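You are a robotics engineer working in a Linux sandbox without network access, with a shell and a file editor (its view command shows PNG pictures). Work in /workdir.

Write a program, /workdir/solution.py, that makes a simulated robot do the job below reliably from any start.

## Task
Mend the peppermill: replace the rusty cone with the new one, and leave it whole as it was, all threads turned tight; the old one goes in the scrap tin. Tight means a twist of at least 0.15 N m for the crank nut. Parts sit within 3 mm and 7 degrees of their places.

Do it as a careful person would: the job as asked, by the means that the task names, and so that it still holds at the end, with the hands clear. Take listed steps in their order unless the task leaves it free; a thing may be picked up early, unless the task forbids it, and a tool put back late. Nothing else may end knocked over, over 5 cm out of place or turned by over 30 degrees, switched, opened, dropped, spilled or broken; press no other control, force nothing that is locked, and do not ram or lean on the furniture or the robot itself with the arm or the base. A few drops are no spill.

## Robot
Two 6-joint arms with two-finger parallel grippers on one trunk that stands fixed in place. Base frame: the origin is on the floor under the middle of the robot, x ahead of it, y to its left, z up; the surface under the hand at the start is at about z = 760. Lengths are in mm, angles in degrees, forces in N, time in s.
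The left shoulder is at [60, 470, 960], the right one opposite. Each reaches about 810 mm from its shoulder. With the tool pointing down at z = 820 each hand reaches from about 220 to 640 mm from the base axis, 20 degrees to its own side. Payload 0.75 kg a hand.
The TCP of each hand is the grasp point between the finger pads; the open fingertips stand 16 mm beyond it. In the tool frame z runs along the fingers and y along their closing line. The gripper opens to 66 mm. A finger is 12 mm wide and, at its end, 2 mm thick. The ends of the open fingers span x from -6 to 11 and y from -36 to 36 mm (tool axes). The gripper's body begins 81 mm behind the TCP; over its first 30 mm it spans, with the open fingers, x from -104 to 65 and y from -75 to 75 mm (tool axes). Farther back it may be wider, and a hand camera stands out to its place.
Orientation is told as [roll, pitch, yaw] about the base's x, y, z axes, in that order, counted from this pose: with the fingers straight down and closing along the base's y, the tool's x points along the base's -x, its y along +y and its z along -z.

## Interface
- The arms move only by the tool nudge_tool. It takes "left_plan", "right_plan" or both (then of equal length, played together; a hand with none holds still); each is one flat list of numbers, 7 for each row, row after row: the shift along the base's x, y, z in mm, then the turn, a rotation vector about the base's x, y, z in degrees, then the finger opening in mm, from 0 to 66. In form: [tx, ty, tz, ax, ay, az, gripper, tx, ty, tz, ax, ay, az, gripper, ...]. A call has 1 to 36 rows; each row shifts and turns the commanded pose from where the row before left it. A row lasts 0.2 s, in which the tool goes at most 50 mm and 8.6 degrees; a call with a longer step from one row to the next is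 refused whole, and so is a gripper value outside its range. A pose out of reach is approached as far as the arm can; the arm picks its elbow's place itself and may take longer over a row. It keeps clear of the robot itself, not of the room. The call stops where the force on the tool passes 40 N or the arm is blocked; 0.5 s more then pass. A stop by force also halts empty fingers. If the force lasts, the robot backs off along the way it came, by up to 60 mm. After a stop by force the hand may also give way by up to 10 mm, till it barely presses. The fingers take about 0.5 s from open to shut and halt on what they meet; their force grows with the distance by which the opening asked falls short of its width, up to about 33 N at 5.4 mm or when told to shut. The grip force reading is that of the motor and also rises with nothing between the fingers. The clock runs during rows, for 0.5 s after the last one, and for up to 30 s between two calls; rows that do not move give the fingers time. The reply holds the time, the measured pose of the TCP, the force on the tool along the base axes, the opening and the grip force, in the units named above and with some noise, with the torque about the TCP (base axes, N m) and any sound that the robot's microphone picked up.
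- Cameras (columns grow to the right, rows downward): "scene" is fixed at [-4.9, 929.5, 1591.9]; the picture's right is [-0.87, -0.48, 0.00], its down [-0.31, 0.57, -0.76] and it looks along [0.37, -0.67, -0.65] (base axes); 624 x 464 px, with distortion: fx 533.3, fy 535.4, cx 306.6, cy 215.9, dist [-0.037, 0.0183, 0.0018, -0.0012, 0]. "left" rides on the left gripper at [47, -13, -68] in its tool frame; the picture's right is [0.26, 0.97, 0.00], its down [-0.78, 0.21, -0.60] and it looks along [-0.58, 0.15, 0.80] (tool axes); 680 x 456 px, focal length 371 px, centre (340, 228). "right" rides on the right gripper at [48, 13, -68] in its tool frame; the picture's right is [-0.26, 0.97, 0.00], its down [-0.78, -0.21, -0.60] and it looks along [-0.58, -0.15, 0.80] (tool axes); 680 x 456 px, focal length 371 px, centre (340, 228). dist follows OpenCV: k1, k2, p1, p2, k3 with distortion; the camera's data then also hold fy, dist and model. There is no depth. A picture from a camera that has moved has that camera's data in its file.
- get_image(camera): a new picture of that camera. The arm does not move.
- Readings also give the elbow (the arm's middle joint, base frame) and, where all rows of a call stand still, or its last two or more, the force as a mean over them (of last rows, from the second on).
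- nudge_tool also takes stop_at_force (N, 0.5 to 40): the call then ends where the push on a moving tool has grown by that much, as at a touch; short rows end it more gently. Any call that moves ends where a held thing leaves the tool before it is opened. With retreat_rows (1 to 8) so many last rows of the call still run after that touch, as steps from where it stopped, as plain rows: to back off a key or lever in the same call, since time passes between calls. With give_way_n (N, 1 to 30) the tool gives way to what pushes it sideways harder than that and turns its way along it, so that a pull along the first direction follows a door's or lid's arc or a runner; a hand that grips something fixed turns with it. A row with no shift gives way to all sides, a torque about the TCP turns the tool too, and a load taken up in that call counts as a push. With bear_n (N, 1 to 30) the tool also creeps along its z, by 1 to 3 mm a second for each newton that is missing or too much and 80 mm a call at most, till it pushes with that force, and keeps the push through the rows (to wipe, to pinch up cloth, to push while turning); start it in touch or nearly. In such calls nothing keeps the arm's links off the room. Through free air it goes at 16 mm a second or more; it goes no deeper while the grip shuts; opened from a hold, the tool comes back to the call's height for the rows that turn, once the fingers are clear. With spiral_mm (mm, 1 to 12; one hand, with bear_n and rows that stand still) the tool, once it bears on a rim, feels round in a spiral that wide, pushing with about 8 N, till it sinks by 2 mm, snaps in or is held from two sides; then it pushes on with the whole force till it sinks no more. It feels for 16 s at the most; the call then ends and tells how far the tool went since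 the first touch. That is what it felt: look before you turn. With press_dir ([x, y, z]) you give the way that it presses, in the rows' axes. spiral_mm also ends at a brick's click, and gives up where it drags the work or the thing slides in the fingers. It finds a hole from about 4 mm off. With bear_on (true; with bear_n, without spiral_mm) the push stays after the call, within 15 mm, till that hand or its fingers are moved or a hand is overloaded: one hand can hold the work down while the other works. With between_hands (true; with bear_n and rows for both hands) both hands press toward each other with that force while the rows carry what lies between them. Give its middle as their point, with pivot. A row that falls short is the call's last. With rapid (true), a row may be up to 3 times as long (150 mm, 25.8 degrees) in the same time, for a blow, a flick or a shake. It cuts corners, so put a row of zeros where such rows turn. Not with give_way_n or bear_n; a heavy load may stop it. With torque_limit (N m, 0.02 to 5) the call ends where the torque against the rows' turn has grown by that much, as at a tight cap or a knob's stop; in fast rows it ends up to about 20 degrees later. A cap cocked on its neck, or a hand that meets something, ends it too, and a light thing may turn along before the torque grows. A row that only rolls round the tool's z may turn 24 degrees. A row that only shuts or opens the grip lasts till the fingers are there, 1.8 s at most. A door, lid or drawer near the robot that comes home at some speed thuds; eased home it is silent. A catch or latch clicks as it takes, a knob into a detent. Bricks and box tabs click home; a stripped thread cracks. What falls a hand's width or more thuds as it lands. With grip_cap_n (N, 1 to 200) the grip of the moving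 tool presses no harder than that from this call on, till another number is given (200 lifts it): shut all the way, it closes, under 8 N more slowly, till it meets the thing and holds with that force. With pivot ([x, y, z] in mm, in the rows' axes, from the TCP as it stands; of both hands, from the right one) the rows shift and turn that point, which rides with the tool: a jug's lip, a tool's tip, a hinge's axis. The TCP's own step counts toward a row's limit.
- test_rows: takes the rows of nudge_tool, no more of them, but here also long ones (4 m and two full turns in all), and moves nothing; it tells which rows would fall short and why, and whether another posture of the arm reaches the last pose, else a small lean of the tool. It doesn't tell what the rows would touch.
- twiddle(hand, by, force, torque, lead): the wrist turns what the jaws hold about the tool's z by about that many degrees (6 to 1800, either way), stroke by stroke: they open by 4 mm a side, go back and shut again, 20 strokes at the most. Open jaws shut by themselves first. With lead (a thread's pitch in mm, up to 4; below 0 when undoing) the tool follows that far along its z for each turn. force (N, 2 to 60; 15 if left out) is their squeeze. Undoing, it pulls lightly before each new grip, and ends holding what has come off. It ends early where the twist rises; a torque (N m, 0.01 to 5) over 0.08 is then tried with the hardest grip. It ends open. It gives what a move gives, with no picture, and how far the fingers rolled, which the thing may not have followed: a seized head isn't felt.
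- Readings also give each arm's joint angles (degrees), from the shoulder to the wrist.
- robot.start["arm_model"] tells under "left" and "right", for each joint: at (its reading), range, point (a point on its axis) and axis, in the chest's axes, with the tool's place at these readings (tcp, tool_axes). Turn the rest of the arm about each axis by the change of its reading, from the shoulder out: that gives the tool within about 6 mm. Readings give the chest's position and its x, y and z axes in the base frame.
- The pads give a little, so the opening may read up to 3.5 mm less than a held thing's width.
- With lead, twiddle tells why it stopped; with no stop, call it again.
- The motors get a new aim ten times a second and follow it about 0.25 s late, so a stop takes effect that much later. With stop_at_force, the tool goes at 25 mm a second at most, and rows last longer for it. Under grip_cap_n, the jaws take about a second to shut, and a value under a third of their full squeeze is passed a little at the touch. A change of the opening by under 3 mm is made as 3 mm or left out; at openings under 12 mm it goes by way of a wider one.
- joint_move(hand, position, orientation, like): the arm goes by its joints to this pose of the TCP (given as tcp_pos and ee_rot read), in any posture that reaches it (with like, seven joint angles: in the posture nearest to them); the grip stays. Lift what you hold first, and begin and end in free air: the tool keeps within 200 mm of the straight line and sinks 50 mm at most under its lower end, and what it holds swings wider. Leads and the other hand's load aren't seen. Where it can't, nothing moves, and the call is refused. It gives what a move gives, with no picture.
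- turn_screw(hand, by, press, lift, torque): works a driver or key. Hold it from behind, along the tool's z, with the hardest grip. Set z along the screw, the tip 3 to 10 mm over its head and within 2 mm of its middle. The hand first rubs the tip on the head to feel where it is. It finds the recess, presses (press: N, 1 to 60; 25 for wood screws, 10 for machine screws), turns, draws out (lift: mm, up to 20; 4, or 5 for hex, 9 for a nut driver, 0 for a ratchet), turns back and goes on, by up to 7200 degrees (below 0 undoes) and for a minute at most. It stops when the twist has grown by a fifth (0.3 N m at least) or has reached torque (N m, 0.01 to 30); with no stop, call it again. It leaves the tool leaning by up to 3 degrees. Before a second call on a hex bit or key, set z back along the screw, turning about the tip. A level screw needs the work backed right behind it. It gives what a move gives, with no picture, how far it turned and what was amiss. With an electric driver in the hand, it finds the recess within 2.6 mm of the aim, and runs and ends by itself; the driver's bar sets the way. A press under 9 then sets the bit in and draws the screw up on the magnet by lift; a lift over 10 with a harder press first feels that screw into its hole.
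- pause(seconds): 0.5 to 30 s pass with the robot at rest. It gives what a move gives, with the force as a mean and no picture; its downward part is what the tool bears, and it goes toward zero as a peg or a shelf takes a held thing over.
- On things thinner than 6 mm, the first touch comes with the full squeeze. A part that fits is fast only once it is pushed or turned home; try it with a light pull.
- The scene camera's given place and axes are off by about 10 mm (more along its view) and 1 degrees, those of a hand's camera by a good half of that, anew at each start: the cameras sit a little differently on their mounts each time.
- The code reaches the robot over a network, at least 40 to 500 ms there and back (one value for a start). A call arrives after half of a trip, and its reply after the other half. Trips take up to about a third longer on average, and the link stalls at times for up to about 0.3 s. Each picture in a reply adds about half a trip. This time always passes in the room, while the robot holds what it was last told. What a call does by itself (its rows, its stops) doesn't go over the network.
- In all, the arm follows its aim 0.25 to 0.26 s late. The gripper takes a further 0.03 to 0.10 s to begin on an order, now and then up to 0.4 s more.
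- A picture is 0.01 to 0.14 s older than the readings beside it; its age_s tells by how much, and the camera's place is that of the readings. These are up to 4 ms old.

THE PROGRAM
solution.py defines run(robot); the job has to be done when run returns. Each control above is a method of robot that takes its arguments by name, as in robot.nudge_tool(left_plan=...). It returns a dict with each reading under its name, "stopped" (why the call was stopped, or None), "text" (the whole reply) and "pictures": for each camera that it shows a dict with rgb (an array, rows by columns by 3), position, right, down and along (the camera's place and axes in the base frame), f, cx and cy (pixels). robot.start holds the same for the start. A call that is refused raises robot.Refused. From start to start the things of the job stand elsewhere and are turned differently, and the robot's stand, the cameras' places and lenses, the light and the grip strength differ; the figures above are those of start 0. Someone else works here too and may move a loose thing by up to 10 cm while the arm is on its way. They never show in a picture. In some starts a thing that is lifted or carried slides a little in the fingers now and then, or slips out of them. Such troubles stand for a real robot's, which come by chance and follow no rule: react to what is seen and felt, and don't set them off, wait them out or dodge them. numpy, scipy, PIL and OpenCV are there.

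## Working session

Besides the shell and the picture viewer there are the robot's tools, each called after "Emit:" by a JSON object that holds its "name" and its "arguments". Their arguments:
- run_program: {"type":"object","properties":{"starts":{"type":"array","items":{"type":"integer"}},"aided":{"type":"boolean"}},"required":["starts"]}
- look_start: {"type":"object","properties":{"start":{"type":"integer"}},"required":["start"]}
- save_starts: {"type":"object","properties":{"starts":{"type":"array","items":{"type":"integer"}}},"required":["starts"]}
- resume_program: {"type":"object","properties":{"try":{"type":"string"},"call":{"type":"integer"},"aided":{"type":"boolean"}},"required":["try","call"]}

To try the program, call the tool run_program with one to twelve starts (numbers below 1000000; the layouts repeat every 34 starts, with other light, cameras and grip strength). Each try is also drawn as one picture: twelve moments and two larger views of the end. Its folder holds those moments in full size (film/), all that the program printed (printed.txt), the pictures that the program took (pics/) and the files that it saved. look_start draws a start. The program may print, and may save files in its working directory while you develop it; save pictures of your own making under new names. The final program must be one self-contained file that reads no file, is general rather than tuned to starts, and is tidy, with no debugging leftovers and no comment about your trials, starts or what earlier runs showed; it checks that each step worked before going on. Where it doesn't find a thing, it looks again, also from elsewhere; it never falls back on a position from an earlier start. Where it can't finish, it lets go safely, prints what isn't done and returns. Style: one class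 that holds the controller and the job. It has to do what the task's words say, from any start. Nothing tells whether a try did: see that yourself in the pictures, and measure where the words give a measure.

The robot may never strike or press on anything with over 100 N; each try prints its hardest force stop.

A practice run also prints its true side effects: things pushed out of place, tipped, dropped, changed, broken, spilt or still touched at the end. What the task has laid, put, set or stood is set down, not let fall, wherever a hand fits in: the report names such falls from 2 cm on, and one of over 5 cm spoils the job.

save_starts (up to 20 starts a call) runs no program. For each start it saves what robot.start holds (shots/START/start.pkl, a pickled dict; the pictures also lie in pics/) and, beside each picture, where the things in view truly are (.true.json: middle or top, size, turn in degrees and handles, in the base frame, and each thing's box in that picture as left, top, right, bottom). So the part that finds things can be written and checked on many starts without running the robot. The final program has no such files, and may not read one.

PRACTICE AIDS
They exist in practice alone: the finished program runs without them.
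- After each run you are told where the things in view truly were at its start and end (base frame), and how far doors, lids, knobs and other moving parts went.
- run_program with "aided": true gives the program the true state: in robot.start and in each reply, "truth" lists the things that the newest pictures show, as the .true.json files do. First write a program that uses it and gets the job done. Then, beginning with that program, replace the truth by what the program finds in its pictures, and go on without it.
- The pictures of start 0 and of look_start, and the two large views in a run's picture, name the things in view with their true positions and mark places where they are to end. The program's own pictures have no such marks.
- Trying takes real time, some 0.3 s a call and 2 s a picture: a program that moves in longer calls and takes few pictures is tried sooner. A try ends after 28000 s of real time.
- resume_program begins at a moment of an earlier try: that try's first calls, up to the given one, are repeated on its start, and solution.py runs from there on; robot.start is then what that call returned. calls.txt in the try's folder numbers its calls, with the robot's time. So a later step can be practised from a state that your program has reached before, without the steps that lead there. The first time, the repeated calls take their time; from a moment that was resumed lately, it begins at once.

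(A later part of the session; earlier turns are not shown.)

```bash
cd /workdir && cat src/a_*.py src/b_*.py
```

```text
"""Mends the peppermill: takes it apart, swaps the rusty cone for the new one, and rebuilds it."""

from itertools import product
from operator import itemgetter
from types import SimpleNamespace

import cv2
import numpy as np
from numpy.linalg import inv, norm
from scipy import ndimage
from scipy.optimize import least_squares
from scipy.spatial import ConvexHull
from scipy.spatial.transform import Rotation


# Poses are 4 x 4 matrices; lengths are in mm and angles in degrees.

DOWN = np.diag([-1.0, 1.0, -1.0])
JOINTS = [0, 1, 3, 4, 5, 6]


def turn(vector):
    return cv2.Rodrigues(np.radians(np.asarray(vector, float)))[0]


def angles(rotation):
    return Rotation.from_matrix(rotation).as_rotvec(degrees=True)


def pose(position=(0, 0, 0), rotation=np.eye(3)):
    matrix = np.eye(4)
    matrix[:3, :3], matrix[:3, 3] = rotation, position
    return matrix


def upright(position, yaw=0.0):
    return pose(position, turn([0, 0, yaw]))


def pointing(position, yaw, lean=0.0):
    """The pose of a hand that faces along yaw, its fingers leaning forward from straight down."""
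    return pose(position, turn([0, 0, yaw]) @ turn([0, -lean, 0]) @ DOWN)


def told_pose(position, orientation):
    """The pose that the robot tells as a position with roll, pitch and yaw."""
    return pose(position, Rotation.from_euler("xyz", orientation, degrees=True).as_matrix() @ DOWN)


def raised(place, height):
    return pose((0, 0, height)) @ place


def shifted(place, step):
    return place @ pose(step[:3], turn(step[3:]))


def carry(matrix, points):
    return np.asarray(points, float) @ matrix[:3, :3].T + matrix[:3, 3]


def difference(to, start):
    """The shift and the turn, in the outer frame's axes, that lead from one pose to another."""
    return np.append(to[:3, 3] - start[:3, 3], angles(to[:3, :3] @ start[:3, :3].T))


def advanced(place, step):
    return pose(place[:3, 3] + step[:3], turn(step[3:]) @ place[:3, :3])


def bearing(vector):
    return np.degrees(np.arctan2(vector[1], vector[0]))


def heading(yaw):
    return turn([0, 0, yaw])[:, 0]


def wrapped(angle, period=360):
    return (angle + period / 2) % period - period / 2


def slant(place):
    return np.degrees(np.arccos(np.clip(place[2, 2], -1, 1)))


def rigid(axes):
    return Rotation.from_matrix(np.transpose(axes)).as_matrix()


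def kinematics(arm, joints):
    """The tool's pose at these joint angles, and its Jacobian."""
    frame, axes, points = np.eye(4), [], []
    for axis, point, change in zip(arm.axes, arm.points, joints - arm.rest):
        axes.append(frame[:3, :3] @ axis)
        points.append(carry(frame, point))
        rotation = turn(axis * change)
        frame = frame @ pose(point - rotation @ point, rotation)
    tool = frame @ arm.tool
    return tool, np.vstack([np.radians(np.cross(axes, tool[:3, 3] - np.array(points))).T, np.transpose(axes)])


def solve_joints(arm, target, joints):
    for _ in range(30):
        tool, jacobian = kinematics(arm, joints)
        error = difference(target, tool)
        if np.abs(error).max() < 0.005:
            break
        step = np.linalg.solve(jacobian.T @ jacobian + 1e-4 * np.eye(6), jacobian.T @ error)
        joints = joints + step * min(1, 15 / np.abs(step).max())
    return joints


# A thing is modelled as a list of convex solids, whose outline is fitted to the edges in a picture.

SCORE = itemgetter(0)


def solid(points):
    hull = ConvexHull(points)
    first, second = np.repeat(np.arange(len(hull.simplices)), 3), hull.neighbors.ravel()
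    ends = hull.simplices[:, [[1, 2], [0, 2], [0, 1]]].reshape(-1, 2)
    bend = np.sum(hull.equations[first, :3] * hull.equations[second, :3], axis=1)
    keep = (first < second) & (bend < 0.9999)
    return SimpleNamespace(planes=np.unique(hull.equations.round(5), axis=0), ends=hull.points[ends[keep]],
                           sides=hull.equations[np.stack([first, second], 1)[keep]], sharp=bend[keep] < 0.8)


def lathe(profile, x=0.0, y=0.0, facets=40):
    arc = np.linspace(0, 2 * np.pi, facets, endpoint=False)
    return solid([(x + r * np.cos(a), y + r * np.sin(a), z) for r, z in profile for a in arc])


def block(xs, ys, zs):
    return solid([(x, y, z) for x in xs for y in ys for z in zs])


def wires(segments):
    """Bare edges that are seen from every side and hide nothing."""
    sides = np.tile([[0, 0, 0, 1.0], [0, 0, 0, -1.0]], (len(segments), 1, 1))
    return SimpleNamespace(planes=sides[0, :1], ends=np.array(segments, float), sides=sides,
                           sharp=np.zeros(len(segments), bool))


def ring(radius, z, x=0.0, y=0.0, sides=32):
    arc = np.linspace(0, 2 * np.pi, sides + 1) + np.pi / 4
    points = np.stack([x + radius * np.cos(arc), y + radius * np.sin(arc), z + 0 * arc], 1)
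    return wires(np.stack([points[:-1], points[1:]], 1))


def placed(solids, place):
    back = inv(place)
    return [SimpleNamespace(planes=body.planes @ back, ends=carry(place, body.ends), sides=body.sides @ back,
                            sharp=body.sharp) for body in solids]


def distances(points, solids):
    """No more than each point's distance from the nearest solid; below zero inside one."""
    return np.min([(points @ body.planes[:, :3].T + body.planes[:, 3]).max(1)
                   for body in solids if len(body.planes) > 1], axis=0)


def hidden(points, eye, solids):
    covered = np.zeros(len(points), bool)
    for body in solids:
        normals, offsets = body.planes[:, :3], body.planes[:, 3] + 0.4
        here, there = points @ normals.T + offsets, eye @ normals.T + offsets
        crossing = here / (here - there + 1e-12)
        enter = np.where(here > 0, np.where(there > 0, 2, crossing), 0).max(1)
        leave = np.where((here <= 0) & (there > 0), crossing, 1).min(1)
        covered |= enter < leave
    return covered


def outline(solids, eye, spacing):
    """Evenly spaced points, with their tangents, on the silhouettes and creases that the eye sees."""
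    points, tangents = [], []
    for body in solids:
        facing = body.sides @ np.append(eye, 1) > 0
        shown = (facing[:, 0] != facing[:, 1]) | (facing.all(1) & body.sharp)
        starts, stops = body.ends[shown].transpose(1, 0, 2)
        length = norm(stops - starts, axis=1)
        count = np.diff(np.round(np.append(0, np.cumsum(length)) / spacing)).astype(int)
        edge = np.repeat(np.arange(len(starts)), count)
        share = (np.arange(len(edge)) - np.repeat(np.cumsum(count) - count, count) + 0.5) / count[edge]
        points.append(starts[edge] + (stops - starts)[edge] * share[:, None])
        tangents.append(((stops - starts) / length[:, None])[edge])
    points, tangents = np.vstack(points), np.vstack(tangents)
    seen = ~hidden(points, eye, solids)
    return points[seen], tangents[seen]


def prepare(picture, camera):
    """A view: the picture's colours and their slopes, the camera's pose, and which pixels are of use."""
    rgb = np.asarray(picture["rgb"], np.float32) / 255
    lab = cv2.cvtColor(rgb ** 0.8, cv2.COLOR_RGB2Lab)
    smooth = cv2.GaussianBlur(lab * np.float32([1, 1.4, 1.4]), (0, 0), 0.9)
    return SimpleNamespace(picture=picture, lab=lab, camera=camera, focal=picture["f"],
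                           slopes=[cv2.Sobel(smooth, -1, dx, 1 - dx, scale=1 / 8) for dx in (1, 0)],
                           centre=np.array([picture["cx"], picture["cy"]]) - 0.5,
                           free=np.ones(lab.shape[:2], np.uint8))


def project(view, points, place=np.eye(4)):
    points = carry(inv(view.camera) @ place, points)
    return view.focal * points[..., :2] / np.maximum(points[..., 2:], 1) + view.centre


def ray(view, pixel):
    direction = view.camera[:3, :3] @ np.append((pixel - view.centre) / view.focal, 1)
    return direction / norm(direction)


def on_level(view, pixel, height):
    direction = ray(view, pixel)
    return view.camera[:3, 3] + direction * (height - view.camera[2, 3]) / min(direction[2], -0.05)


def sample(image, pixels):
    pixels = pixels.astype(np.float32)
    return cv2.remap(image, pixels[..., 0], pixels[..., 1], cv2.INTER_LINEAR)


def silhouette(view, solids, place, margin=0):
    mask = np.zeros(view.free.shape, np.uint8)
    for body in solids:
        pixels = project(view, body.ends.reshape(-1, 3), place).clip(-5000, 5000)
        cv2.fillConvexPoly(mask, cv2.convexHull(pixels.round().astype(np.int32)), 1)
    return cv2.dilate(mask, np.ones((2 * margin + 1,) * 2)) > 0


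def contour(view, solids, place, pitch=3):
    """The outline's points, their pixels, its normals there, and which of the pixels are of use."""
    eye = carry(inv(place), view.camera[:3, 3])
    points, tangents = outline(solids, eye, pitch * norm(eye) / view.focal)
    pixels = project(view, points, place)
    ahead = project(view, points + 0.1 * tangents, place) - pixels
    normals = ahead[:, ::-1] * [1, -1] / (norm(ahead, axis=1, keepdims=True) + 1e-9)
    usable = ((pixels > 3) & (pixels < np.array(view.free.shape[::-1]) - 4)).all(1)
    usable[usable] = view.free[tuple(pixels[usable].round().astype(int).T[::-1])] > 0
    return points, pixels, normals, usable


def edge_peaks(view, pixels, normals, reach):
    """Where edges cross each normal of the outline, and how strong they are."""
    steps = np.arange(-reach - 1, reach + 2.0)
    line = pixels[:, None] + steps[:, None] * normals[:, None]
    gx, gy = (sample(slope, line) for slope in view.slopes)
    nx, ny = normals[:, None, :1], normals[:, None, 1:]
    across, along = norm(gx * nx + gy * ny, axis=-1), norm(gx * ny - gy * nx, axis=-1)
    left, middle, right = across[:, :-2], across[:, 1:-1], across[:, 2:]
    peak = (middle > left) & (middle >= right) & (sample(view.free, line)[:, 1:-1] > 0)
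    offset = steps[1:-1] + peak * 0.5 * (left - right) / np.minimum(left + right - 2 * middle, -1e-6)
    strength = np.maximum(middle - 1.5 * along[:, 1:-1] - 0.3, 0) * peak
    return offset, strength / (strength + 1.5)


def edge_maps(view):
    """For each of twelve directions, the strength of the edges that face that way."""
    gx, gy = view.slopes
    xx, xy, yy = (gx * gx).sum(2), (gx * gy).sum(2), (gy * gy).sum(2)
    steepness = [np.sqrt(np.abs(c * c * xx + 2 * c * s * xy + s * s * yy))
                 for c, s, _ in np.float32([heading(angle) for angle in range(0, 180, 15)])]
    strengths = [np.maximum(steepness[k] - 1.5 * steepness[k - 6] - 0.3, 0) for k in range(12)]
    return np.array([255 * cv2.blur(strength / (strength + 1.5), (3, 3)) * view.free for strength in strengths], np.uint8)


def widened(maps, width):
    return np.array([cv2.blur(cv2.dilate(strength, np.ones((width, width))), (width, width)) for strength in maps])


def directions(normals):
    return np.round(bearing(normals.T) / 15).astype(int) % 12


def slide(view, maps, solids, guesses, reach):
    """Slides the outline of each guess over the picture; gives score, guess and the guess swung round the eye
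    to where it fits best, the best first."""
    border, side = 2 * reach, 2 * reach + 1
    maps = [np.pad(strength, border) for strength in maps]
    free, eye, found = np.pad(view.free, border).astype(np.float32), view.camera[:3, 3], []
    for guess in guesses:
        _, pixels, normals, _ = contour(view, solids, guess, 4)
        corners = pixels.round().astype(int) + reach
        inside = ((corners >= 0) & (corners <= np.array(free.shape[::-1]) - side)).all(1)
        if inside.sum() < 10:
            continue
        total, count = np.zeros((2, side, side), np.float32)
        for (x, y), k in zip(corners[inside], directions(normals[inside])):
            total += maps[k][y:y + side, x:x + side]
            count += free[y:y + side, x:x + side]
        scores = total / np.maximum(count, 0.7 * len(pixels))
        shift = np.array(np.unravel_index(scores.argmax(), scores.shape)[::-1]) - reach
        middle = pixels[inside].mean(0)
        swing = turn(np.degrees(np.cross(ray(view, middle), ray(view, middle + shift))))
        found.append((scores.max(), guess, pose(eye - swing @ eye, swing) @ guess))
    return sorted(found, key=SCORE, reverse=True)


def shake(view, ladder, solids, start, spread):
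    """Tries a crowd of poses round the start, then ever closer round the best of them."""
    points, _, normals, usable = contour(view, solids, start, 5)
    points, normals = points[usable], normals[usable]
    if len(points) < 8:
        return start
    middle, best, random = points.mean(0), np.zeros((1, 6)), np.random.default_rng(0)
    for maps, share in zip(ladder, (1, 0.5, 0.25, 0.12)):
        steps = best[random.integers(len(best), size=1000)] + random.normal(size=(1000, 6)) * spread * share
        moved = points + steps[:, None, :3] + np.cross(np.radians(steps[:, None, 3:]), points - middle)
        pixels = project(view, moved, start).round().astype(int).clip(0, np.array(view.free.shape[::-1]) - 1)
        best = steps[np.argsort(-maps[directions(normals), pixels[..., 1], pixels[..., 0]].mean(1))[:15]]
    return shifted(start @ pose(middle), best[0]) @ pose(-middle)


def refine(views, solids, guess, spread, reaches=(10, 5, 3), start=None, shown=0.4):
    """Fits the outline to the edges nearby; spread is how far the guess may be off along and about its axes.

    Gives the mean strength of the edges under the outline, of which at least the share shown counts, and the pose."""
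    place = guess if start is None else start
    stiffness = np.diag(1 / np.square(spread))

    def travel(to):
        return np.concatenate([np.sum((project(view, points, to) - pixels) * normals, 1)
                               for view, points, pixels, normals in traces])

    for reach in reaches:
        contours = [(view, *contour(view, solids, place)) for view in views]
        traces = [(view, points[usable], pixels[usable], normals[usable])
                  for view, points, pixels, normals, usable in contours if usable.sum() > 10]
        if not traces:
            return 0.0, guess
        offset, strength = np.concatenate([edge_peaks(view, *trace, reach) for view, _, *trace in traces], 1)
        slope = np.stack([travel(shifted(place, 0.01 * axis)) for axis in np.eye(6)], 1) / 0.01
        for width in np.geomspace(reach / 2, max(reach / 5, 0.7), 6):
            moved = travel(place)
            pull = strength * np.exp(-0.5 * ((offset - moved[:, None]) / width) ** 2)
            total = pull.sum(1)
            error = (pull * offset).sum(1) / (total + 1e-9) - moved
            weight = total / (total + 0.3) * np.minimum(total, 1) ** 0.5 / (6 * width ** 2)
            away = difference(inv(guess) @ place, np.eye(4))
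            place = shifted(place, np.linalg.solve(slope.T * weight @ slope + stiffness,
                                                   slope.T * weight @ error - stiffness @ away))
    return total.sum() / max(len(total), shown * sum(len(entry[1]) for entry in contours)), place


def locate(view, solids, guesses, reach, spread, keep=3):
    """The best fits, with their scores, within reach pixels of the guesses, the best first."""
    maps, fits = edge_maps(view), []
    ladder = [widened(maps, width) for width in (7, 5, 3, 1)]
    for _, guess, swung in slide(view, maps, solids, guesses, reach)[:keep]:
        start = shake(view, ladder, solids, swung, np.minimum(spread, (3, 3, 7, 8, 8, 8)))
        fits.append(refine([view], solids, pose(start[:3, 3], guess[:3, :3]), spread, (6, 3, 3), start))
    return sorted(fits, key=SCORE, reverse=True) or [(0.0, guesses[0])]


def tint(view):
    """Each pixel's hue and its strength of colour."""
    a, b = cv2.GaussianBlur(view.lab, (0, 0), 1.5).transpose(2, 0, 1)[1:]
    return bearing((a, b)), np.hypot(a, b)


def bare_table(view):
    """The pixels that show the smooth green of the table."""
    hue, chroma = tint(view)
    green = (norm(np.dstack(view.slopes), axis=2) < 2.5) & (np.abs(wrapped(hue - 165)) < 50) & (chroma > 3)
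    if not green.any():
        return green
    own = np.abs(wrapped(hue - 180 - np.median(wrapped(hue[green] - 180)))) < 22
    return green & own & (chroma > 0.4 * np.median(chroma[green]))


def warm(view, chroma):
    """The pixels that are red, orange or brown, and at least this strong in colour."""
    hue, strength = tint(view)
    return (hue > 10) & (hue < 100) & (strength > chroma)


def covering(view, mask, points, size):
    """The share of a patch of this size round each point that the mask covers in the picture."""
    width = max(int(size * view.focal / np.median(norm(points - view.camera[:3, 3], axis=-1))), 1)
    share = cv2.blur((mask & (view.free > 0)).astype(np.float32), (width, width))
    return sample(share, project(view, points)[None])[0]
```

```bash
cd /workdir && cat src/c_*.py src/dev.py
```

```text
# The hand. Finger corners are in the tool's axes, y counted outward from the finger's inner face.

OPEN = 66.0
PINCH = 10.0
MOUNT = {"left": pose((47.5, -12.5, -67.9), rigid([[0.256, 0.9667, 0], [-0.7757, 0.2053, -0.5967],
                                                    [-0.5769, 0.1527, 0.8025]])),
         "right": pose((47.5, 12.5, -67.9), rigid([[-0.256, 0.9667, 0], [-0.7757, -0.2053, -0.5967],
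                                                   [-0.5769, -0.1527, 0.8025]]))}
FINGER_EDGES = np.array([[[8.55, 0.1, 16], [-1.95, 0, 16]], [[9.3, 2.2, 11.7], [13.8, 14.4, -12.8]],
                         [[-3, 0.3, 13], [-14.95, 3.6, -20]]])
FINGER_HULL = np.array([[8.55, 0, 16], [-1.95, 0, 16], [19, 29, -42], [-28, 7, -56], [17, 3.6, -42],
                        [-26, 50, -50], [23, 40, -30]])
FINGER_SKIN = np.array([(3 + side * (6 + 0.25 * back), share * (2 + 0.45 * back), 16 - back)
                        for back in range(0, 96, 8) for side in (-1, 0, 1) for share in (0, 1)])
BODY_SKIN = np.array([(x, y, z) for x in np.linspace(-104, 65, 9) for y in np.linspace(-75, 75, 8) for z in (-81, -111)]
                     + [(x, y, -55) for x in (35, 65) for y in (-30, 0, 30)]
                     + [(*55 * heading(yaw)[:2], z) for yaw in range(0, 360, 30) for z in (-140, -175, -210)])

# The arm: the distances from the TCP to the wrist and to the hand's middle, and the longest useful stretch from
# shoulder to wrist. For each joint: how far it sags for each millimetre that a degree of it lifts the hand, its
# friction play, which grows with the load, how much more it may stick at rest, the smallest step that is asked of
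# it, and the step that is sure to free it.

WRIST = 200.0
HAND_MIDDLE = 130.0
STRETCH = 590.0
SOFTNESS = np.array([0, 0.125, 0.11, 0.5, 0.5, 0])
PLAY = np.array([0.3, 0, 0, 0.07, 0.17, 0.22])
GEAR_LOSS = 0.66
STICTION = np.array([0.1, 0, 0, 0.25, 0.25, 0.3])
LEAST_STEP = np.array([0.22, 0.2, 0.3, 0.08, 0.1, 0.3])
KICK = np.array([0, 0, 0, 0.45, 0.5, 0])


def both_fingers(points, gap):
    return [points * [1, side, 1] + [0, side * gap / 2, 0] for side in (-1, 1)]


def hand_skin(gap):
    """Points on the hand, and the room that each of them needs."""
    points = np.vstack([*both_fingers(FINGER_SKIN, gap), BODY_SKIN])
    return points, np.minimum(0.15 * (16 - points[:, 2]), 10)


# The mill stands on its origin with x along the crank; each part has its origin under its own middle.

BASE = [block((-56.8, 56.8), (-56.8, 56.8), (0, 7.5)), block((-49.8, 49.8), (-49.8, 49.8), (6.5, 71.5)),
        block((-54.4, 54.4), (-54.4, 54.4), (70, 76.8)), lathe([(21.5, 78), (21.5, 81.8), (19.5, 84)]),
        lathe([(5, 84), (5, 161)], facets=24), block((-3.5, 3.5), (-3.5, 3.5), (161, 169)),
        lathe([(2.9, 170), (2.9, 181.3), (1.8, 183)], facets=24)]
BASE += [ring(3, 78.5, x, y) for x in (-43, 43) for y in (-43, 43)]
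PIN_TOP = 183
BOARD = [block((-50, 50), (-50, 50), (0, 10)), lathe([(4.5, 10), (4.5, 22)], facets=16)]
TIN = [solid([(x + 10 * np.cos(a), y + 10 * np.sin(a), z) for x in (-45, 45) for y in (-35, 35)
              for a in np.arange(16) * np.pi / 8 for z in (0, 25)])]
ENVELOPE = [block((-57, 57), (-69, 57), (0, 79)), lathe([(31, 0), (31, 150), (18, 186)], facets=12)]
KNOB_ENVELOPE = [block((-15, 82), (-20, 20), (145, 197))]

CONE = [lathe([(16.4, 0), (16.1, 11), (9.6, 24.4)]), lathe([(9.1, 24.4), (9.1, 38)]), ring(5.4, 38), ring(5.4, 38),
        ring(9.1, 38), wires([[r * heading(yaw) + (0, 0, z) for r, z in rib] for yaw in np.arange(16) * 22.5
                              for rib in (((16.9, 1), (16.5, 11)), ((16.5, 11), (10, 23.5)))])]
HOPPER = [lathe([(26.5, 0), (26.5, 39)]), lathe([(26.5, 37.3), (30.05, 41), (30.05, 60)]), ring(26.95, 60)]
LID = [lathe([(31, 5.7), (31, 8.5), (10, 15.7)]), lathe([(10, 15.7), (10, 28)]), ring(5.5, 28),
       lathe([(26.5, 0), (26.5, 6)])]
CRANK = [block((-9.95, 9.95), (-9.95, 9.95), (0, 10)), block((9.9, 74.5), (-5.9, 5.9), (0.5, 4.6)),
         lathe([(6.4, 5.3), (10.75, 11.2), (10.75, 30.3), (6.1, 34.8)], 66), ring(5.5, 10, sides=4)]
NUT = [lathe([(11.75, 0), (11.75, 14.2), (7.8, 18.6), (2, 20.2)])]


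def part(shape, seat, holds, steps, tilts, topple=28, sure=0.3):
    """seat is its height on the mill. holds are the x, z and width of the places where it can be pinched, the first
    being the one for fitting it. On its way down the shaft it passes the steps. It can rest at the tilts, and rocks
    upright from a tilt up to topple. A fit that scores sure is believed."""
    return SimpleNamespace(shape=shape, seat=seat, holds=holds, steps=steps, tilts=tilts, topple=topple, sure=sure,
                           corners=np.unique(np.vstack([body.ends[:, 0] for body in shape]), axis=0))


NUT_WIDTH = 24
PARTS = {"nut": part(NUT, 170, [(0, 10.5, NUT_WIDTH)], (183,), (0, 90)),
         "crank": part(CRANK, 160, [(0, 8.5, 20), (66, 20, 21.5)], (183, 170), (0, 88, -88, 180), 20),
         "lid": part(LID, 132, [(0, 23.5, 20), (0, 4, 58)], (183, 170, 161, 138), (0, 137, 180), 55),
         "hopper": part(HOPPER, 78, [(0, 48, 60), (0, 18, 53)], (122, 84), (0, 87, 180)),
         "old cone": part(CONE, 84, [(0, 31.5, 18), (0, 6, 33)], (), (0, 105), sure=0.2),
         "new cone": part(CONE, 84, [(0, 31.5, 18), (0, 6, 33)], (183, 170, 161), (0, 27, 105), sure=0.2)}
DROOPS = [pose(rotation=turn([0, angle, 0])) for angle in (0, 5.5, 11)]
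THREAD = 6.0
PITCH = 1.0
FACET = 45

# The table is charted in square cells.

CELL = 4
CELLS = np.stack(np.meshgrid(np.arange(100, 820, CELL), np.arange(-460, 820, CELL), indexing="ij"), -1)


def charted(chart, points):
    cells = np.clip(np.round((points[..., :2] - CELLS[0, 0]) / CELL).astype(int), 0, np.array(chart.shape) - 1)
    return chart[cells[..., 0], cells[..., 1]]


def middle(name, place):
    corners = carry(place, PARTS[name].corners)
    return (corners.min(0) + corners.max(0)) / 2


def resting(name, point, rotation):
    """The pose of a part that is turned so and rests on the level of this point, with its middle over it."""
    turned = pose(rotation=rotation)
    lowest = carry(turned, PARTS[name].corners)[:, 2].min()
    return pose(point - np.append(middle(name, turned)[:2], lowest), rotation)


def grasping(hold, yaw, lean):
    """The hand's pose, in the part's frame, as it pinches the part at a hold."""
    height = hold[1] + 4 * min(abs(np.sin(np.radians(lean))), 0.5)
    return pointing((hold[0], 0, height), yaw, lean) @ pose((0, 0, -PINCH))


def girth(name, grasp):
    """How wide a part is where this grasp pinches it."""
    pinch = carry(grasp, (0, 0, PINCH))
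    return min(PARTS[name].holds, key=lambda hold: norm(pinch - (hold[0], 0, hold[1])))[2]


def opening(width):
    return min(width + 16, OPEN)




import pickle, time, base64
np.set_printoptions(suppress=True, precision=1, linewidth=200)
STATE = None
LOG = open('log.txt', 'w', buffering=1)
LOG2 = open('settle.txt', 'w', buffering=1)
def log(*a): print(*a, file=LOG)
class Spy:
    def __init__(s, r): s.r = r; s.start = r.start; s.Refused = r.Refused; s.T = {}; s.n = 0; s.tr(r.start); s.calls = []
    def tr(s, r):
        for t in r.get('truth', []): s.T[t['name']] = t
    def __getattr__(s, k):
        def f(**a):
            r = getattr(s.r, k)(**a); s.n += 1; s.tr(r)
            s.calls.append((s.n, k, a, {x: y for x, y in r.items() if x != 'pictures'}))
            x = [t for t in r['text'].split('\n') if not t.startswith(('left_', 'right_', 'chest', 't:', 'left joints', 'right joints', 'taken'))]
            if x or r['stopped']: log('  #%d' % s.n, k, x)
            return r
        return f
class Dev(Mender):
    def look(s, hand, *a, **k):
        v = super().look(hand, *a, **k); v.name = 'v%03d' % s.robot.n; s.lastname = v.name
        cv2.imwrite(v.name + '.png', np.asarray(v.picture['rgb'])[:, :, ::-1])
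        pickle.dump(dict(camera=v.camera, tool=s.tool(hand), joints=v.joints, gap=s.reply[hand + '_finger_gap'], mill=s.mill, table=s.table, truth=dict(s.robot.T), hand=hand, fitted=dict(s.fitted), mount=s.arms[hand].mount, grip=s.arms[hand].grip, held=s.arms[hand].held, places=dict(getattr(s, 'places', {}))), open(v.name + '.pkl', 'wb'))
        return v
    def note(s, tag, name, score, place):
        if tag == 'settle': print('#%d' % s.robot.n, score, place.round(1), s.arms[name].bias.round(2).tolist(), file=LOG2); return
        if tag == 'trouble': log('#%d' % s.robot.n, 'TROUBLE', name); s.save(); return
        if tag in ('moments', 'press'): log('#%d' % s.robot.n, tag, '%.2f' % score, *[int(round(x * (100 if tag == 'moments' else 1))) for x in place]); return
        h = s.busy
        if tag in ('closed', 'down', 'aimed', 'lowered', 'nut'):
            log('#%d' % s.robot.n, tag, name, '%.2f' % score, 'err', difference(s.tool(h), place), 'F', s.reply[h + '_ft_force'], 'gap', s.reply[h + '_finger_gap'])
        elif tag == 'grip': log('#%d' % s.robot.n, tag, name, '%.2f' % score, difference(place, s.tool(h) @ s.arms[h].grip))
        elif tag in ('mill', 'shaft'): log('#%d' % s.robot.n, tag, name, '%.2f' % score, difference(place, raised(s.mill, PARTS[name].seat if name else 0)))
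        else: log('#%d' % s.robot.n, tag, name, '%.2f' % score, place[:3, 3], 'yaw %.0f tilt %.0f' % (bearing(place[:, 0]), slant(place)))
    def scene(s):
        cv2.imwrite('s%03d.png' % (s.robot.n + 1), np.asarray(s.robot.get_image(camera='scene')['pictures']['scene']['rgb'])[:, :, ::-1])
    def st(s, tag, hand='left', target=None):
        t = s.tool(hand); A = s.arms[hand]
        log('#%d' % s.robot.n, tag, 't', s.reply['t'], 'p', t[:3, 3] - (0 if s.mill is None else s.mill[:3, 3]), *(() if target is None else ('err', difference(t, target))), 'lag', solve_joints(A, A.command, A.joints) - A.joints, 'F', s.reply[hand + '_ft_force'], 'Mz', s.reply[hand + '_moment'][2], 'gap', s.reply[hand + '_finger_gap'])
    def truth(s, *names):
        log('     truth', *['%s %s y%d t%d;' % (n, np.array(t['centre']).astype(int), t['yaw'], t['tilt']) for n in names for t in [s.robot.T.get(n)] if t and 'yaw' in t and 'centre' in t])
    def save(s, tag=''):
        d = {k: v for k, v in s.__dict__.items() if k != 'robot' and not callable(v)}
        d['reply'] = {k: v for k, v in d['reply'].items() if k != 'pictures'}
        pickle.dump((d, s.robot.n, s.robot.T), open('state_%d.pkl' % s.robot.n, 'wb')); log('== saved', s.robot.n, tag)
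    def next_step(s):
        s.save(str(s.fitted)); return super().next_step()
def run(robot):
    spy = Spy(robot)
    if STATE:
        m = Dev.__new__(Dev); d, spy.n, T = pickle.loads(base64.b64decode(STATE)); m.__dict__.update(d); m.robot = spy; m.__dict__.setdefault('busy', 'left'); m.__dict__.setdefault('ready', True); m.__dict__.setdefault('home', m.mill[:3, 3]); spy.T = {**T, **spy.T}
    else: m = Dev(spy)
    try: exp(m, 'left')
    except Exception:
        import traceback; log(traceback.format_exc()[-900:]); print('EXC')
    finally: pickle.dump(m.robot.calls, open('calls.pkl', 'wb'))
```

```bash
cd /workdir && sed -n 1,250p src/d_job.py
```

```text
LEFT, RIGHT = "left", "right"
SURVEY = {LEFT: [pointing((330, y, 1060), 0, -20) for y in (560, 360, 170, 30)],
          RIGHT: [pointing((340, y, 1060), 0, -20) for y in (-310, -180, -50)]}
ASIDE = {LEFT: pointing((320, 380, 1060), 0), RIGHT: pointing((320, -330, 1060), 0)}
STACK = ["new cone", "hopper", "lid", "crank", "nut"]
SURE = 0.36
LOOSE = (10, 10, 6, 12, 12, 12)
STROKE = 270
IDLE = 0.16
TIGHT = 0.24
FIRM = 0.31
STEEPEST = 72
FEELERS = [np.zeros(3)] * 2 + [size * heading(yaw + 45 * size) for size in (1, 2) for yaw in (0, 180, 90, 270)]


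class Trouble(Exception):
    """A step did not work out; another attempt may."""


class Mender:
    def __init__(self, robot):
        self.robot = robot
        self.reply = robot.start
        self.arms = {hand: self.read_arm(hand) for hand in (LEFT, RIGHT)}
        self.table = 760.0
        self.mill = self.home = self.board = self.tin = None
        self.fitted = dict.fromkeys(["old cone", "hopper", "lid", "crank", "nut"], 0.0)
        self.places = {}
        self.ready = self.scrapped = self.tight = False
        self.setbacks = 0
        self.handled = self.in_the_way = None
        self.busy = RIGHT
        self.room = np.zeros(CELLS.shape[:2])
        self.walls = np.zeros(CELLS.shape[:2])
        self.surface = np.ones(CELLS.shape[:2], bool)
        self.clutter = ~self.surface

    # The arms

    def read_arm(self, hand):
        model, chest = self.reply["arm_model"][hand], np.array(self.reply["chest position"])
        axes = np.array(model["axis"])[JOINTS]
        arm = SimpleNamespace(axes=axes / norm(axes, axis=1, keepdims=True),
                              points=np.array(model["point"])[JOINTS] + chest, rest=np.array(model["at"])[JOINTS],
                              limits=np.array(model["range"])[JOINTS].T,
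                              tool=pose(chest + model["tcp"], rigid(model["tool_axes"])), offsets=np.zeros(6),
                              base=np.eye(4), doubt=4, bias=np.zeros(6), gap=OPEN, mount=MOUNT[hand],
                              nod=np.eye(4), command=self.read_tool(hand), held=None, grip=None, width=0)
        arm.joints = solve_joints(arm, self.read_tool(hand), arm.rest)
        return arm

    def read_tool(self, hand):
        return told_pose(self.reply[hand + "_tcp_pos"], self.reply[hand + "_ee_rot"])

    def take_reply(self, reply):
        self.reply = reply
        for hand, arm in self.arms.items():
            arm.joints = solve_joints(arm, self.read_tool(hand), np.array(reply[hand + "_joint angles"])[JOINTS])

    def tool(self, hand, joints=None):
        """Where the hand truly is at these joint readings, by the calibration."""
        arm = self.arms[hand]
        return arm.base @ kinematics(arm, (arm.joints if joints is None else joints) + arm.offsets)[0]

    def joints_for(self, hand, target, near=None):
        arm = self.arms[hand]
        if near is None:
            radial = self.radial(hand, target[:3, 3])
            near = np.array([-radial, 15, 80, 0, 80, wrapped(bearing(target[:, 1]) - 90 - radial)])
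        joints = solve_joints(arm, inv(arm.base) @ target, near + arm.offsets) - arm.offsets
        return np.append(joints[:5], wrapped(joints[5]))

    def radial(self, hand, point):
        return bearing(np.asarray(point)[:2] - self.arms[hand].points[1, :2])

    def outreach(self, hand, target):
        """The line from the shoulder to the wrist."""
        arm = self.arms[hand]
        return carry(target, (0, 0, -WRIST)) - carry(arm.base, arm.points[1])

    def drawn_in(self, hand, target):
        """The pose, brought toward the shoulder as far as the arm's length asks."""
        line = self.outreach(hand, target)
        excess = norm(line[:2]) - np.sqrt(max(STRETCH ** 2 - line[2] ** 2, 0))
        return pose(-heading(bearing(line)) * max(excess, 0)) @ target

    def reaches(self, hand, target):
        """Whether the arm takes this pose with ease: off its joints' ends and off a straight elbow or wrist."""
        if norm(self.outreach(hand, target)) > STRETCH + 0.1:
            return False
        joints, (low, high) = self.joints_for(hand, target), self.arms[hand].limits
        return bool(norm(difference(self.tool(hand, joints), target)) < 0.1 and abs(joints[3]) < 80
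                    and joints[4] > 20 and (joints > low + 10).all() and (joints < high - 10).all())

    def anchor(self, hand):
        """Commands the present pose outright, so that the command is known exactly."""
        arm = self.arms[hand]
        here = self.holding_command(hand)
        position = here[:3, 3].round(1).tolist()
        orientation = Rotation.from_matrix(here[:3, :3] @ DOWN).as_euler("xyz", degrees=True).round(1).tolist()
        try:
            self.take_reply(self.robot.joint_move(hand=hand, position=position, orientation=orientation))
            arm.command = told_pose(position, orientation)
        except self.robot.Refused:
            arm.command = self.read_tool(hand)

    def send(self, hand, commands, pace=8, **options):
        """Sends commanded poses as rows, each turning by pace degrees at the most, rounded as the robot rounds."""
        arm, rows = self.arms[hand], []
        for command in commands:
            step = difference(command, arm.command)
            for left in range(int(max(norm(step[:3]) / 48, norm(step[3:]) / pace)) + 1, 0, -1):
                row = difference(command, arm.command) / left
                row = np.append(row[:3].round(1), row[3:].round(2))
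                rows.append(row.tolist() + [float(arm.gap)])
                arm.command = advanced(arm.command, row)
        for first in range(0, len(rows), 36):
            self.take_reply(self.robot.nudge_tool(**{hand + "_plan": sum(rows[first:first + 36], [])}, **options))
            if self.reply["stopped"] or "out of reach" in self.reply["text"]:
                reason = self.reply["stopped"] or "a pose was out of reach"
                self.anchor(hand)
                raise Trouble(reason)

    def slack(self, hand, joints):
        """How far the command of each joint has to lead it to bear the arm's weight, and to overcome friction."""
        arm = self.arms[hand]
        tool, jacobian = kinematics(arm, joints)
        sag = SOFTNESS * (jacobian[2] - np.cross(np.radians(jacobian[3:].T), tool[:3, 2] * HAND_MIDDLE)[:, 2])
        return sag + arm.bias, PLAY + GEAR_LOSS * np.abs(sag)

    def holding_command(self, hand):
        arm = self.arms[hand]
        return kinematics(arm, arm.joints + self.slack(hand, arm.joints)[0])[0]

    def follow(self, hand, path, touching=False):
        """Leads the joints along a path, each commanded past its friction on the side that it moves to."""
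        arm = self.arms[hand]
        side, last, commands = np.zeros(6), arm.joints.copy(), []
        for index, joints in enumerate(path):
            way = path[min(index + 1, len(path) - 1)] - last
            moving = np.abs(way) > LEAST_STEP
            side[moving], last[moving] = np.sign(way)[moving], joints[moving]
            sag, play = self.slack(hand, joints)
            commands.append(kinematics(arm, joints + sag + side * play)[0])
        self.send(hand, commands + commands[-1:] * 2)
        if not touching:
            excess = solve_joints(arm, arm.command, arm.joints) - arm.joints - sag
            arm.bias = arm.bias + excess - np.clip(excess, -play - STICTION, play + STICTION)

    def relax(self, hand):
        """Lets the command ask for no more than staying here."""
        self.send(hand, [self.holding_command(hand)])

    def line(self, hand, joints, target, stride):
        """Joint angles on the straight line to a pose; the last joint turns the way that its ends allow."""
        end, unrolled = self.joints_for(hand, target), np.array([1, 1, 1, 1, 1, 0])
        start, near = self.tool(hand, joints * unrolled), joints * unrolled
        step = difference(self.tool(hand, end * unrolled), start)
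        turning = norm(step[3:]) + abs(end[5] - joints[5])
        count = int(max(norm(step[:3]) / stride, turning / 7.5)) + 1
        path = []
        for share in np.arange(1, count + 1) / count:
            near = self.joints_for(hand, advanced(start, step * share), near)
            path.append(near + (1 - unrolled) * (joints + (end - joints) * share))
        return path

    def move(self, hand, target, stride=8, touching=False):
        target = self.drawn_in(hand, target) if norm(self.outreach(hand, target)) > STRETCH + 8 else target
        self.follow(hand, self.line(hand, self.arms[hand].joints, target, stride), touching)

    def settle(self, hand, target, within=0.7, height=2.0):
        """Corrects the hand's pose. The wrist makes the steps that are too small for the big joints; where it would
        stick, it goes too far and comes back."""
        arm = self.arms[hand]
        weights = np.array([1, 1, within / height, 0.5, 0.5, 0.5])
        for attempt in range(8):
            error = difference(target, self.tool(hand))
            self.note("settle", hand, attempt, error)
            if norm(error[:2]) < within * (1 + attempt / 12) and abs(error[2]) < height and norm(error[3:]) < 1.3:
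                break
            jacobian = kinematics(arm, arm.joints)[1]
            step = np.linalg.solve(jacobian, error)
            free = (np.abs(step) > LEAST_STEP) | (np.arange(6) > 2)
            step[:] = 0
            step[free] = np.linalg.lstsq(jacobian[:, free] * weights[:, None], error * weights, rcond=None)[0]
            step[np.abs(step) < LEAST_STEP] = 0
            goal = arm.joints + step * min(1, 4 / max(np.abs(step).max(), 4))
            kick = np.sign(step) * KICK * (np.abs(step) < KICK)
            self.follow(hand, [goal + kick, goal + kick, goal + kick, goal] if kick.any() else [goal])

    def lower(self, hand, target, heights):
        """Goes down through these heights over a pose; gives the one at which something holds it up, or None."""
        def reached(height):
            self.move(hand, raised(target, height), stride=6, touching=True)
            return self.tool(hand)[2, 3] - target[2, 3]

        for height in heights:
            first = reached(height)
            if first > height + 5.5 or (first > height + 2.5 and reached(height - 2.5) > first - 1):
                return first
        return None

    def roll(self, hand, angle, rise=0.0):
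        """Turns the hand about its own axis, clockwise as seen from the wrist."""
        start, count = self.arms[hand].command, int(abs(angle) / 20) + 1
        self.send(hand, [shifted(start, np.array([0, 0, -rise, 0, 0, angle]) * (k + 1) / count)
                         for k in range(count)], pace=24)

    def set_gap(self, hand, gap):
        arm = self.arms[hand]
        arm.gap = gap
        self.send(hand, [arm.command] * 2)

    def holds(self, hand):
        arm = self.arms[hand]
        return arm.gap == 0 and abs(self.reply[hand + "_finger_gap"] + 1 - arm.width) < 3.5 + arm.width / 20

    def pinch(self, hand, width):
        """Shuts the fingers; tells whether they hold something of this width."""
        self.relax(hand)
        self.set_gap(hand, 0)
        self.arms[hand].width = width
        return self.holds(hand)

    def release(self, hand):
        self.relax(hand)
        self.set_gap(hand, opening(max(self.arms[hand].width, self.reply[hand + "_finger_gap"])))
        self.arms[hand].held = None

    # Keeping clear of things

    def obstacles(self, spare=()):
        solids = [body for name, place in self.places.items() if name not in spare
                  for body in placed(PARTS[name].shape, place)]
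        bare = "crank" in self.places or self.arms[LEFT].held == "crank"
        for name, shape, place in (("board", BOARD, self.board), ("tin", TIN, self.tin),
                                   ("mill", ENVELOPE + ([] if bare else KNOB_ENVELOPE), self.mill)):
            solids += placed(shape, place) if place is not None and name not in spare else []
        return solids

    def headroom(self, points, solids):
        """How far each point is from the table, from what rises behind it, and from these solids."""
        height, wall = points[:, 2] - self.table, charted(self.walls, points)
        room = np.where(wall > 0, (height - wall) / 2, height)
        return np.minimum(room, distances(points, solids)) if solids else room

    def fits(self, hand, target, gap, solids, rise=40):
        """Whether the hand can come down to this pose from above."""
        points, need = hand_skin(gap)
        poses = (target, raised(target, rise))
```

```bash
cd /workdir && sed -n 250,490p src/d_job.py
```

```text
        poses = (target, raised(target, rise))
        return (all((self.headroom(carry(place, points), solids) >= need).all() for place in poses)
                and all(self.reaches(hand, place) for place in poses))

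    def clears(self, hand, place, solids, margin):
        """Whether the hand, and what it holds, has this much room to spare at a pose."""
        arm = self.arms[hand]
        points, need = hand_skin(max(arm.gap, self.reply[hand + "_finger_gap"]))
        if arm.held:
            load = carry(arm.grip, PARTS[arm.held].corners[::3])
            points, need = np.vstack([points, load]), np.append(need, np.zeros(len(load)))
        return (self.headroom(carry(place, points), solids) > need + margin).all()

    def travel(self, hand, target):
        """Goes up, across and down to a pose, at the lowest level at which the hand and its load pass over all.

        The other hand first makes way."""
        other = LEFT if hand == RIGHT else RIGHT
        if self.busy == other:
            self.travel(other, ASIDE[other])
        self.busy = hand
        arm, solids = self.arms[hand], self.obstacles()
        start, target = self.tool(hand), self.drawn_in(hand, target)
        lowest = max(start[2, 3], target[2, 3])
        for level in np.arange(lowest, max(self.table + 350, lowest + 1), 15):
            up, over = (self.drawn_in(hand, raised(place, level - place[2, 3])) for place in (start, target))
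            rise = self.line(hand, arm.joints, up, 30)
            across = self.line(hand, rise[-1], over, 35)
            if all(self.clears(hand, self.tool(hand, joints), solids, 18) for joints in across[:-1]):
                break
        arm.bias = arm.bias / 2
        self.follow(hand, rise + across + self.line(hand, across[-1], target, 20))

    # Seeing

    def look(self, hand):
        view = prepare(self.robot.get_image(camera=hand)["pictures"][hand], np.eye(4))
        view.hand, view.joints, view.gap = hand, self.arms[hand].joints, self.reply[hand + "_finger_gap"]
        return self.aimed(view)

    def aimed(self, view, without=()):
        """The view as the present calibration places it, with the fingers and these solids left out."""
        arm, tool = self.arms[view.hand], self.tool(view.hand, view.joints)
        view = SimpleNamespace(**{**vars(view), "camera": tool @ arm.nod @ arm.mount})
        fingers = [solid(points) for points in both_fingers(FINGER_HULL, view.gap)]
        covered = silhouette(view, fingers, tool @ arm.nod, 4) | silhouette(view, without, np.eye(4), 4)
        view.free = (~covered).astype(np.uint8)
        return view

    def watch(self, hand, point, height, swing=0, lean=0):
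        """Takes a picture with the hand this high over the table and the point in the clear between the fingers."""
        yaw = self.radial(hand, point) + swing
        for lean in range(lean, max(lean, 30) + 1, 4):
            back = (height + 70 - (point[2] - self.table)) * np.tan(np.radians(24 + lean)) - 47 - 1.1 * lean
            target = pointing((*(point - heading(yaw) * back)[:2], self.table + height), yaw, lean)
            if norm(self.outreach(hand, target)) < STRETCH + 15:
                break
        solids, target = self.obstacles(), self.drawn_in(hand, target)
        while not self.clears(hand, target, solids, 15) or (
                charted(self.clutter, target[:3, 3]) and target[2, 3] < self.table + 225):
            target = self.drawn_in(hand, raised(target, 15))
        self.travel(hand, target)
        return self.look(hand)

    def sweep(self, hand, attempt=0):
        """Pictures of this hand's side of the table."""
        views = []
        for target in SURVEY[hand]:
            self.travel(hand, pose(((0, -40, 40)[attempt % 3], (0, -50, 50)[attempt % 3], 0)) @ target)
            views.append(self.look(hand))
        return views

    def calibrate_camera(self, views):
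        """Finds where a hand's camera sits from the open fingers, which alone stay put from picture to picture."""
        mount = MOUNT[views[0].hand]
        picture = {**views[0].picture, "rgb": np.mean([view.picture["rgb"] for view in views], axis=0)}
        edges = [wires(points) for points in both_fingers(FINGER_EDGES, OPEN)]
        view = prepare(picture, mount)
        guesses = [pose(mount[:3, 2] * depth) for depth in range(-24, 25, 2)]
        score, tool = max((refine([view], edges, np.eye(4), (8, 8, 10, 0.5, 0.5, 0.5), start=start)
                           for _, _, start in slide(view, edge_maps(view), edges, guesses, 70)[:5]), key=SCORE)
        if score < 0.55:
            raise Trouble("the fingers were not found in the picture")
        self.arms[views[0].hand].mount = inv(tool) @ mount
        return score

    def reconcile(self, hand, sightings):
        """Finds the joints' offsets and the camera's nod that explain these sightings of the mill; gives the misfits.

        The left arm's sightings say where the mill is; the right arm's are brought into line with that."""
        arm = self.arms[hand]
        weights = np.array([1, 1, 1, 3, 3, 3]) / 0.5
        spread = np.array([0.01, 0.4, 0.4, 3, 3, 3, 0.3, 0.3, 0.3, 100, 100, 100, 100])

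        def stand(x):
            return upright(self.mill[:3, 3] + x[9:12], bearing(self.mill[:, 0]) + x[12])

        def errors(x):
            eye = inv(pose(rotation=turn(x[6:9])) @ arm.mount)
            return np.concatenate([difference(stand(x) @ inv(seen) @ eye, kinematics(arm, joints + x[:6])[0]) * weights
                                   for _, joints, seen in sightings] + [x / spread])

        fit = least_squares(errors, np.zeros(13), loss="soft_l1")
        arm.offsets, arm.nod = fit.x[:6], pose(rotation=turn(fit.x[6:9]))
        if hand == LEFT:
            self.mill = stand(fit.x)
            self.table = self.mill[2, 3]
        else:
            arm.base = self.mill @ inv(stand(fit.x))
        return norm(fit.fun[:-13].reshape(-1, 6), axis=1) / 2

    def calibrate_arm(self, hand):
        """Calibrates an arm by pictures of the mill from several sides, and gives these pictures."""
        shape, views, fits = self.mill_shape(without=["crank"]), [], {}

        def sight(index, turns=(0,), depths=(-12, 0, 12)):
            view = self.aimed(views[index])
            guesses = [self.mill @ upright((0, 0, z), yaw) for yaw in turns for z in depths]
            score, place = locate(view, shape, guesses, 80, (15, 15, 10, 4, 4, 5), 2 + len(turns) // 3)[0]
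            if score > max(SURE, fits.get(index, [0])[0]):
                fits[index] = score, view.joints, inv(view.camera) @ place
                self.mill = place if hand == LEFT else self.mill
                self.reconcile(hand, list(fits.values()))

        for height, swing, lean in ((300, 0, 0), (245, -50, 0), (245, 45, 0), (215, 0, 22), (235, 0, -8)):
            views.append(self.watch(hand, carry(self.mill, (0, 0, 95)), height, swing, lean))
            sight(len(views) - 1, range(-45, 45, 10) if hand == LEFT and not fits else (0,))
        for index in range(len(views)):
            sight(index, depths=(0,))
        if len(fits) < 4 or np.median(self.reconcile(hand, list(fits.values()))) > 3:
            raise Trouble("the pictures of the mill do not agree")
        self.arms[hand].doubt = 1
        return views

    def face_crank(self, views):
        """Turns the mill's frame by the quarter turns that bring its x along the crank."""
        views, turns = [self.aimed(view) for view in views], [upright((0, 0, 0), yaw) for yaw in (0, 90, 180, 270)]
        scores = [max(refine(views, CRANK, self.part_on_mill("crank") @ quarter @ droop, (1, 1, 1, 1, 3, 4))[0]
                      for droop in DROOPS) for quarter in turns]
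        self.mill = self.mill @ turns[np.argmax(scores)]

    def part_on_mill(self, name):
        return raised(self.mill, PARTS[name].seat + self.fitted.get(name, 0))

    def mill_shape(self, without=()):
        return BASE + [body for name, height in self.fitted.items() if name not in without
                       for body in placed(PARTS[name].shape, pose((0, 0, PARTS[name].seat + height)))]

    def known(self, spare=None):
        """The mill and the loose parts, where they are thought to be."""
        return placed(self.mill_shape(), self.mill) + [body for name, place in self.places.items() if name != spare
                                                       for body in placed(PARTS[name].shape, place)]

    def cells(self, height):
        return np.dstack([CELLS, np.full(CELLS.shape[:2], self.table + height)])

    def tally(self, views, test, height=0):
        """For each cell, whether the point this high over it is seen, and in what share of the views it passes."""
        points, (seen, passed) = self.cells(height), np.zeros((2, *CELLS.shape[:2]))
        for view in views:
            pixels, eye = project(view, points), view.camera[:3, 3]
            shown = sample(view.free, pixels) * (norm(points - eye, axis=2) < 2 * (eye[2] - self.table))
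            seen += shown
            passed += shown * sample(test(view).astype(np.uint8), pixels)
        return seen > 0, passed / np.maximum(seen, 1)

    def spot(self, views, shape, height, chroma, yaws, without=()):
        """The best fit, with its score, of a large thing of warm colour that stands amid the bare table."""
        views = [self.aimed(view, without) for view in views]
        colour = ndimage.uniform_filter(self.tally(views, lambda view: warm(view, chroma), height)[1], 90 // CELL)
        bare = ndimage.binary_closing(np.pad(self.tally(views, bare_table)[1] > 0.4, 60), np.ones((50, 1)))
        likely = colour * ndimage.uniform_filter(bare[60:-60, 60:-60] * 1.0, 140 // CELL) ** 2
        peaks = (likely == ndimage.maximum_filter(likely, 90 // CELL)) & (likely > 0.15)
        fits = [(0.0, None)]
        for point in self.cells(0)[peaks & (likely > 0.5 * likely.max())][:6]:
            middle, guesses = point + (0, 0, height), [upright(point, yaw) for yaw in yaws]
            shown = [covering(view, view.free > 0, middle[None], 150)[0] for view in views]
            for view in (views[k] for k in np.argsort(shown)[-2:] if shown[k] > 0.4):
                doubt = self.arms[view.hand].doubt
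                fits += locate(view, shape, guesses, 45, (30, 30, 2 * doubt, doubt, doubt, 10), 2)
        return max(fits, key=SCORE)

    def spot_mill(self, views):
        score, mill = self.spot(views, self.mill_shape(without=["crank"]), 78, 28, range(0, 90, 10))
        if score < 0.2:
            raise Trouble("the mill was not found")
        self.mill = upright((*mill[:2, 3], self.table), bearing(mill[:, 0]))

    def spot_tin(self, views):
        score, tin = self.spot(views, TIN, 10, 28, range(0, 180, 15), self.known())
        self.tin = upright((*tin[:2, 3], self.table), bearing(tin[:, 0])) if score > SURE else None

    def spot_board(self, views):
        tin = [] if self.tin is None else placed(TIN, self.tin)
        score, board = self.spot(views, BOARD, 10, 8, range(0, 90, 15), self.known() + tin)
        self.board = upright((*board[:2, 3], self.table), bearing(board[:, 0])) if score > SURE else None

    def chart(self, views):
        """Charts the table: the room round each cell, and how high the large things at its back may rise."""
        seen, bare = self.tally([self.aimed(view, self.known()) for view in views], bare_table)
        pieces = ndimage.label(bare >= 0.5)[0]
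        free = pieces == np.bincount(pieces[pieces > 0]).argmax()
        self.room = ndimage.distance_transform_edt(free) * CELL
        pieces = ndimage.label(ndimage.binary_opening(np.pad(~free, 8, constant_values=True), iterations=3))[0]
        outside = (pieces == pieces[4, 4])[8:-8, 8:-8]
        self.surface = ~outside
        behind = outside & seen & (np.cumsum(free, axis=0) > 15)
        self.walls = np.minimum(2 * CELL * ndimage.distance_transform_edt(~free) * behind, 270)
        self.clutter = ndimage.binary_dilation(ndimage.binary_opening(behind, iterations=4), iterations=80 // CELL)

    def survey(self):
        """Calibrates both arms, charts the table and finds the things on it."""
        views = []
        for hand in (LEFT, RIGHT):
            self.anchor(hand)
        for hand in (LEFT, RIGHT):
            for attempt in range(3):
                try:
                    swept = self.sweep(hand, attempt)
                    self.calibrate_camera(swept)
                    if hand == LEFT:
                        self.spot_mill(swept)
                    views += swept + self.calibrate_arm(hand)
                    break
                except Trouble:
                    if attempt == 2:
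                        raise
            self.face_crank(views)
            self.chart(views)
        self.spot_tin(views)
        self.spot_board(views)
        self.home, self.ready = self.mill[:3, 3], True
```

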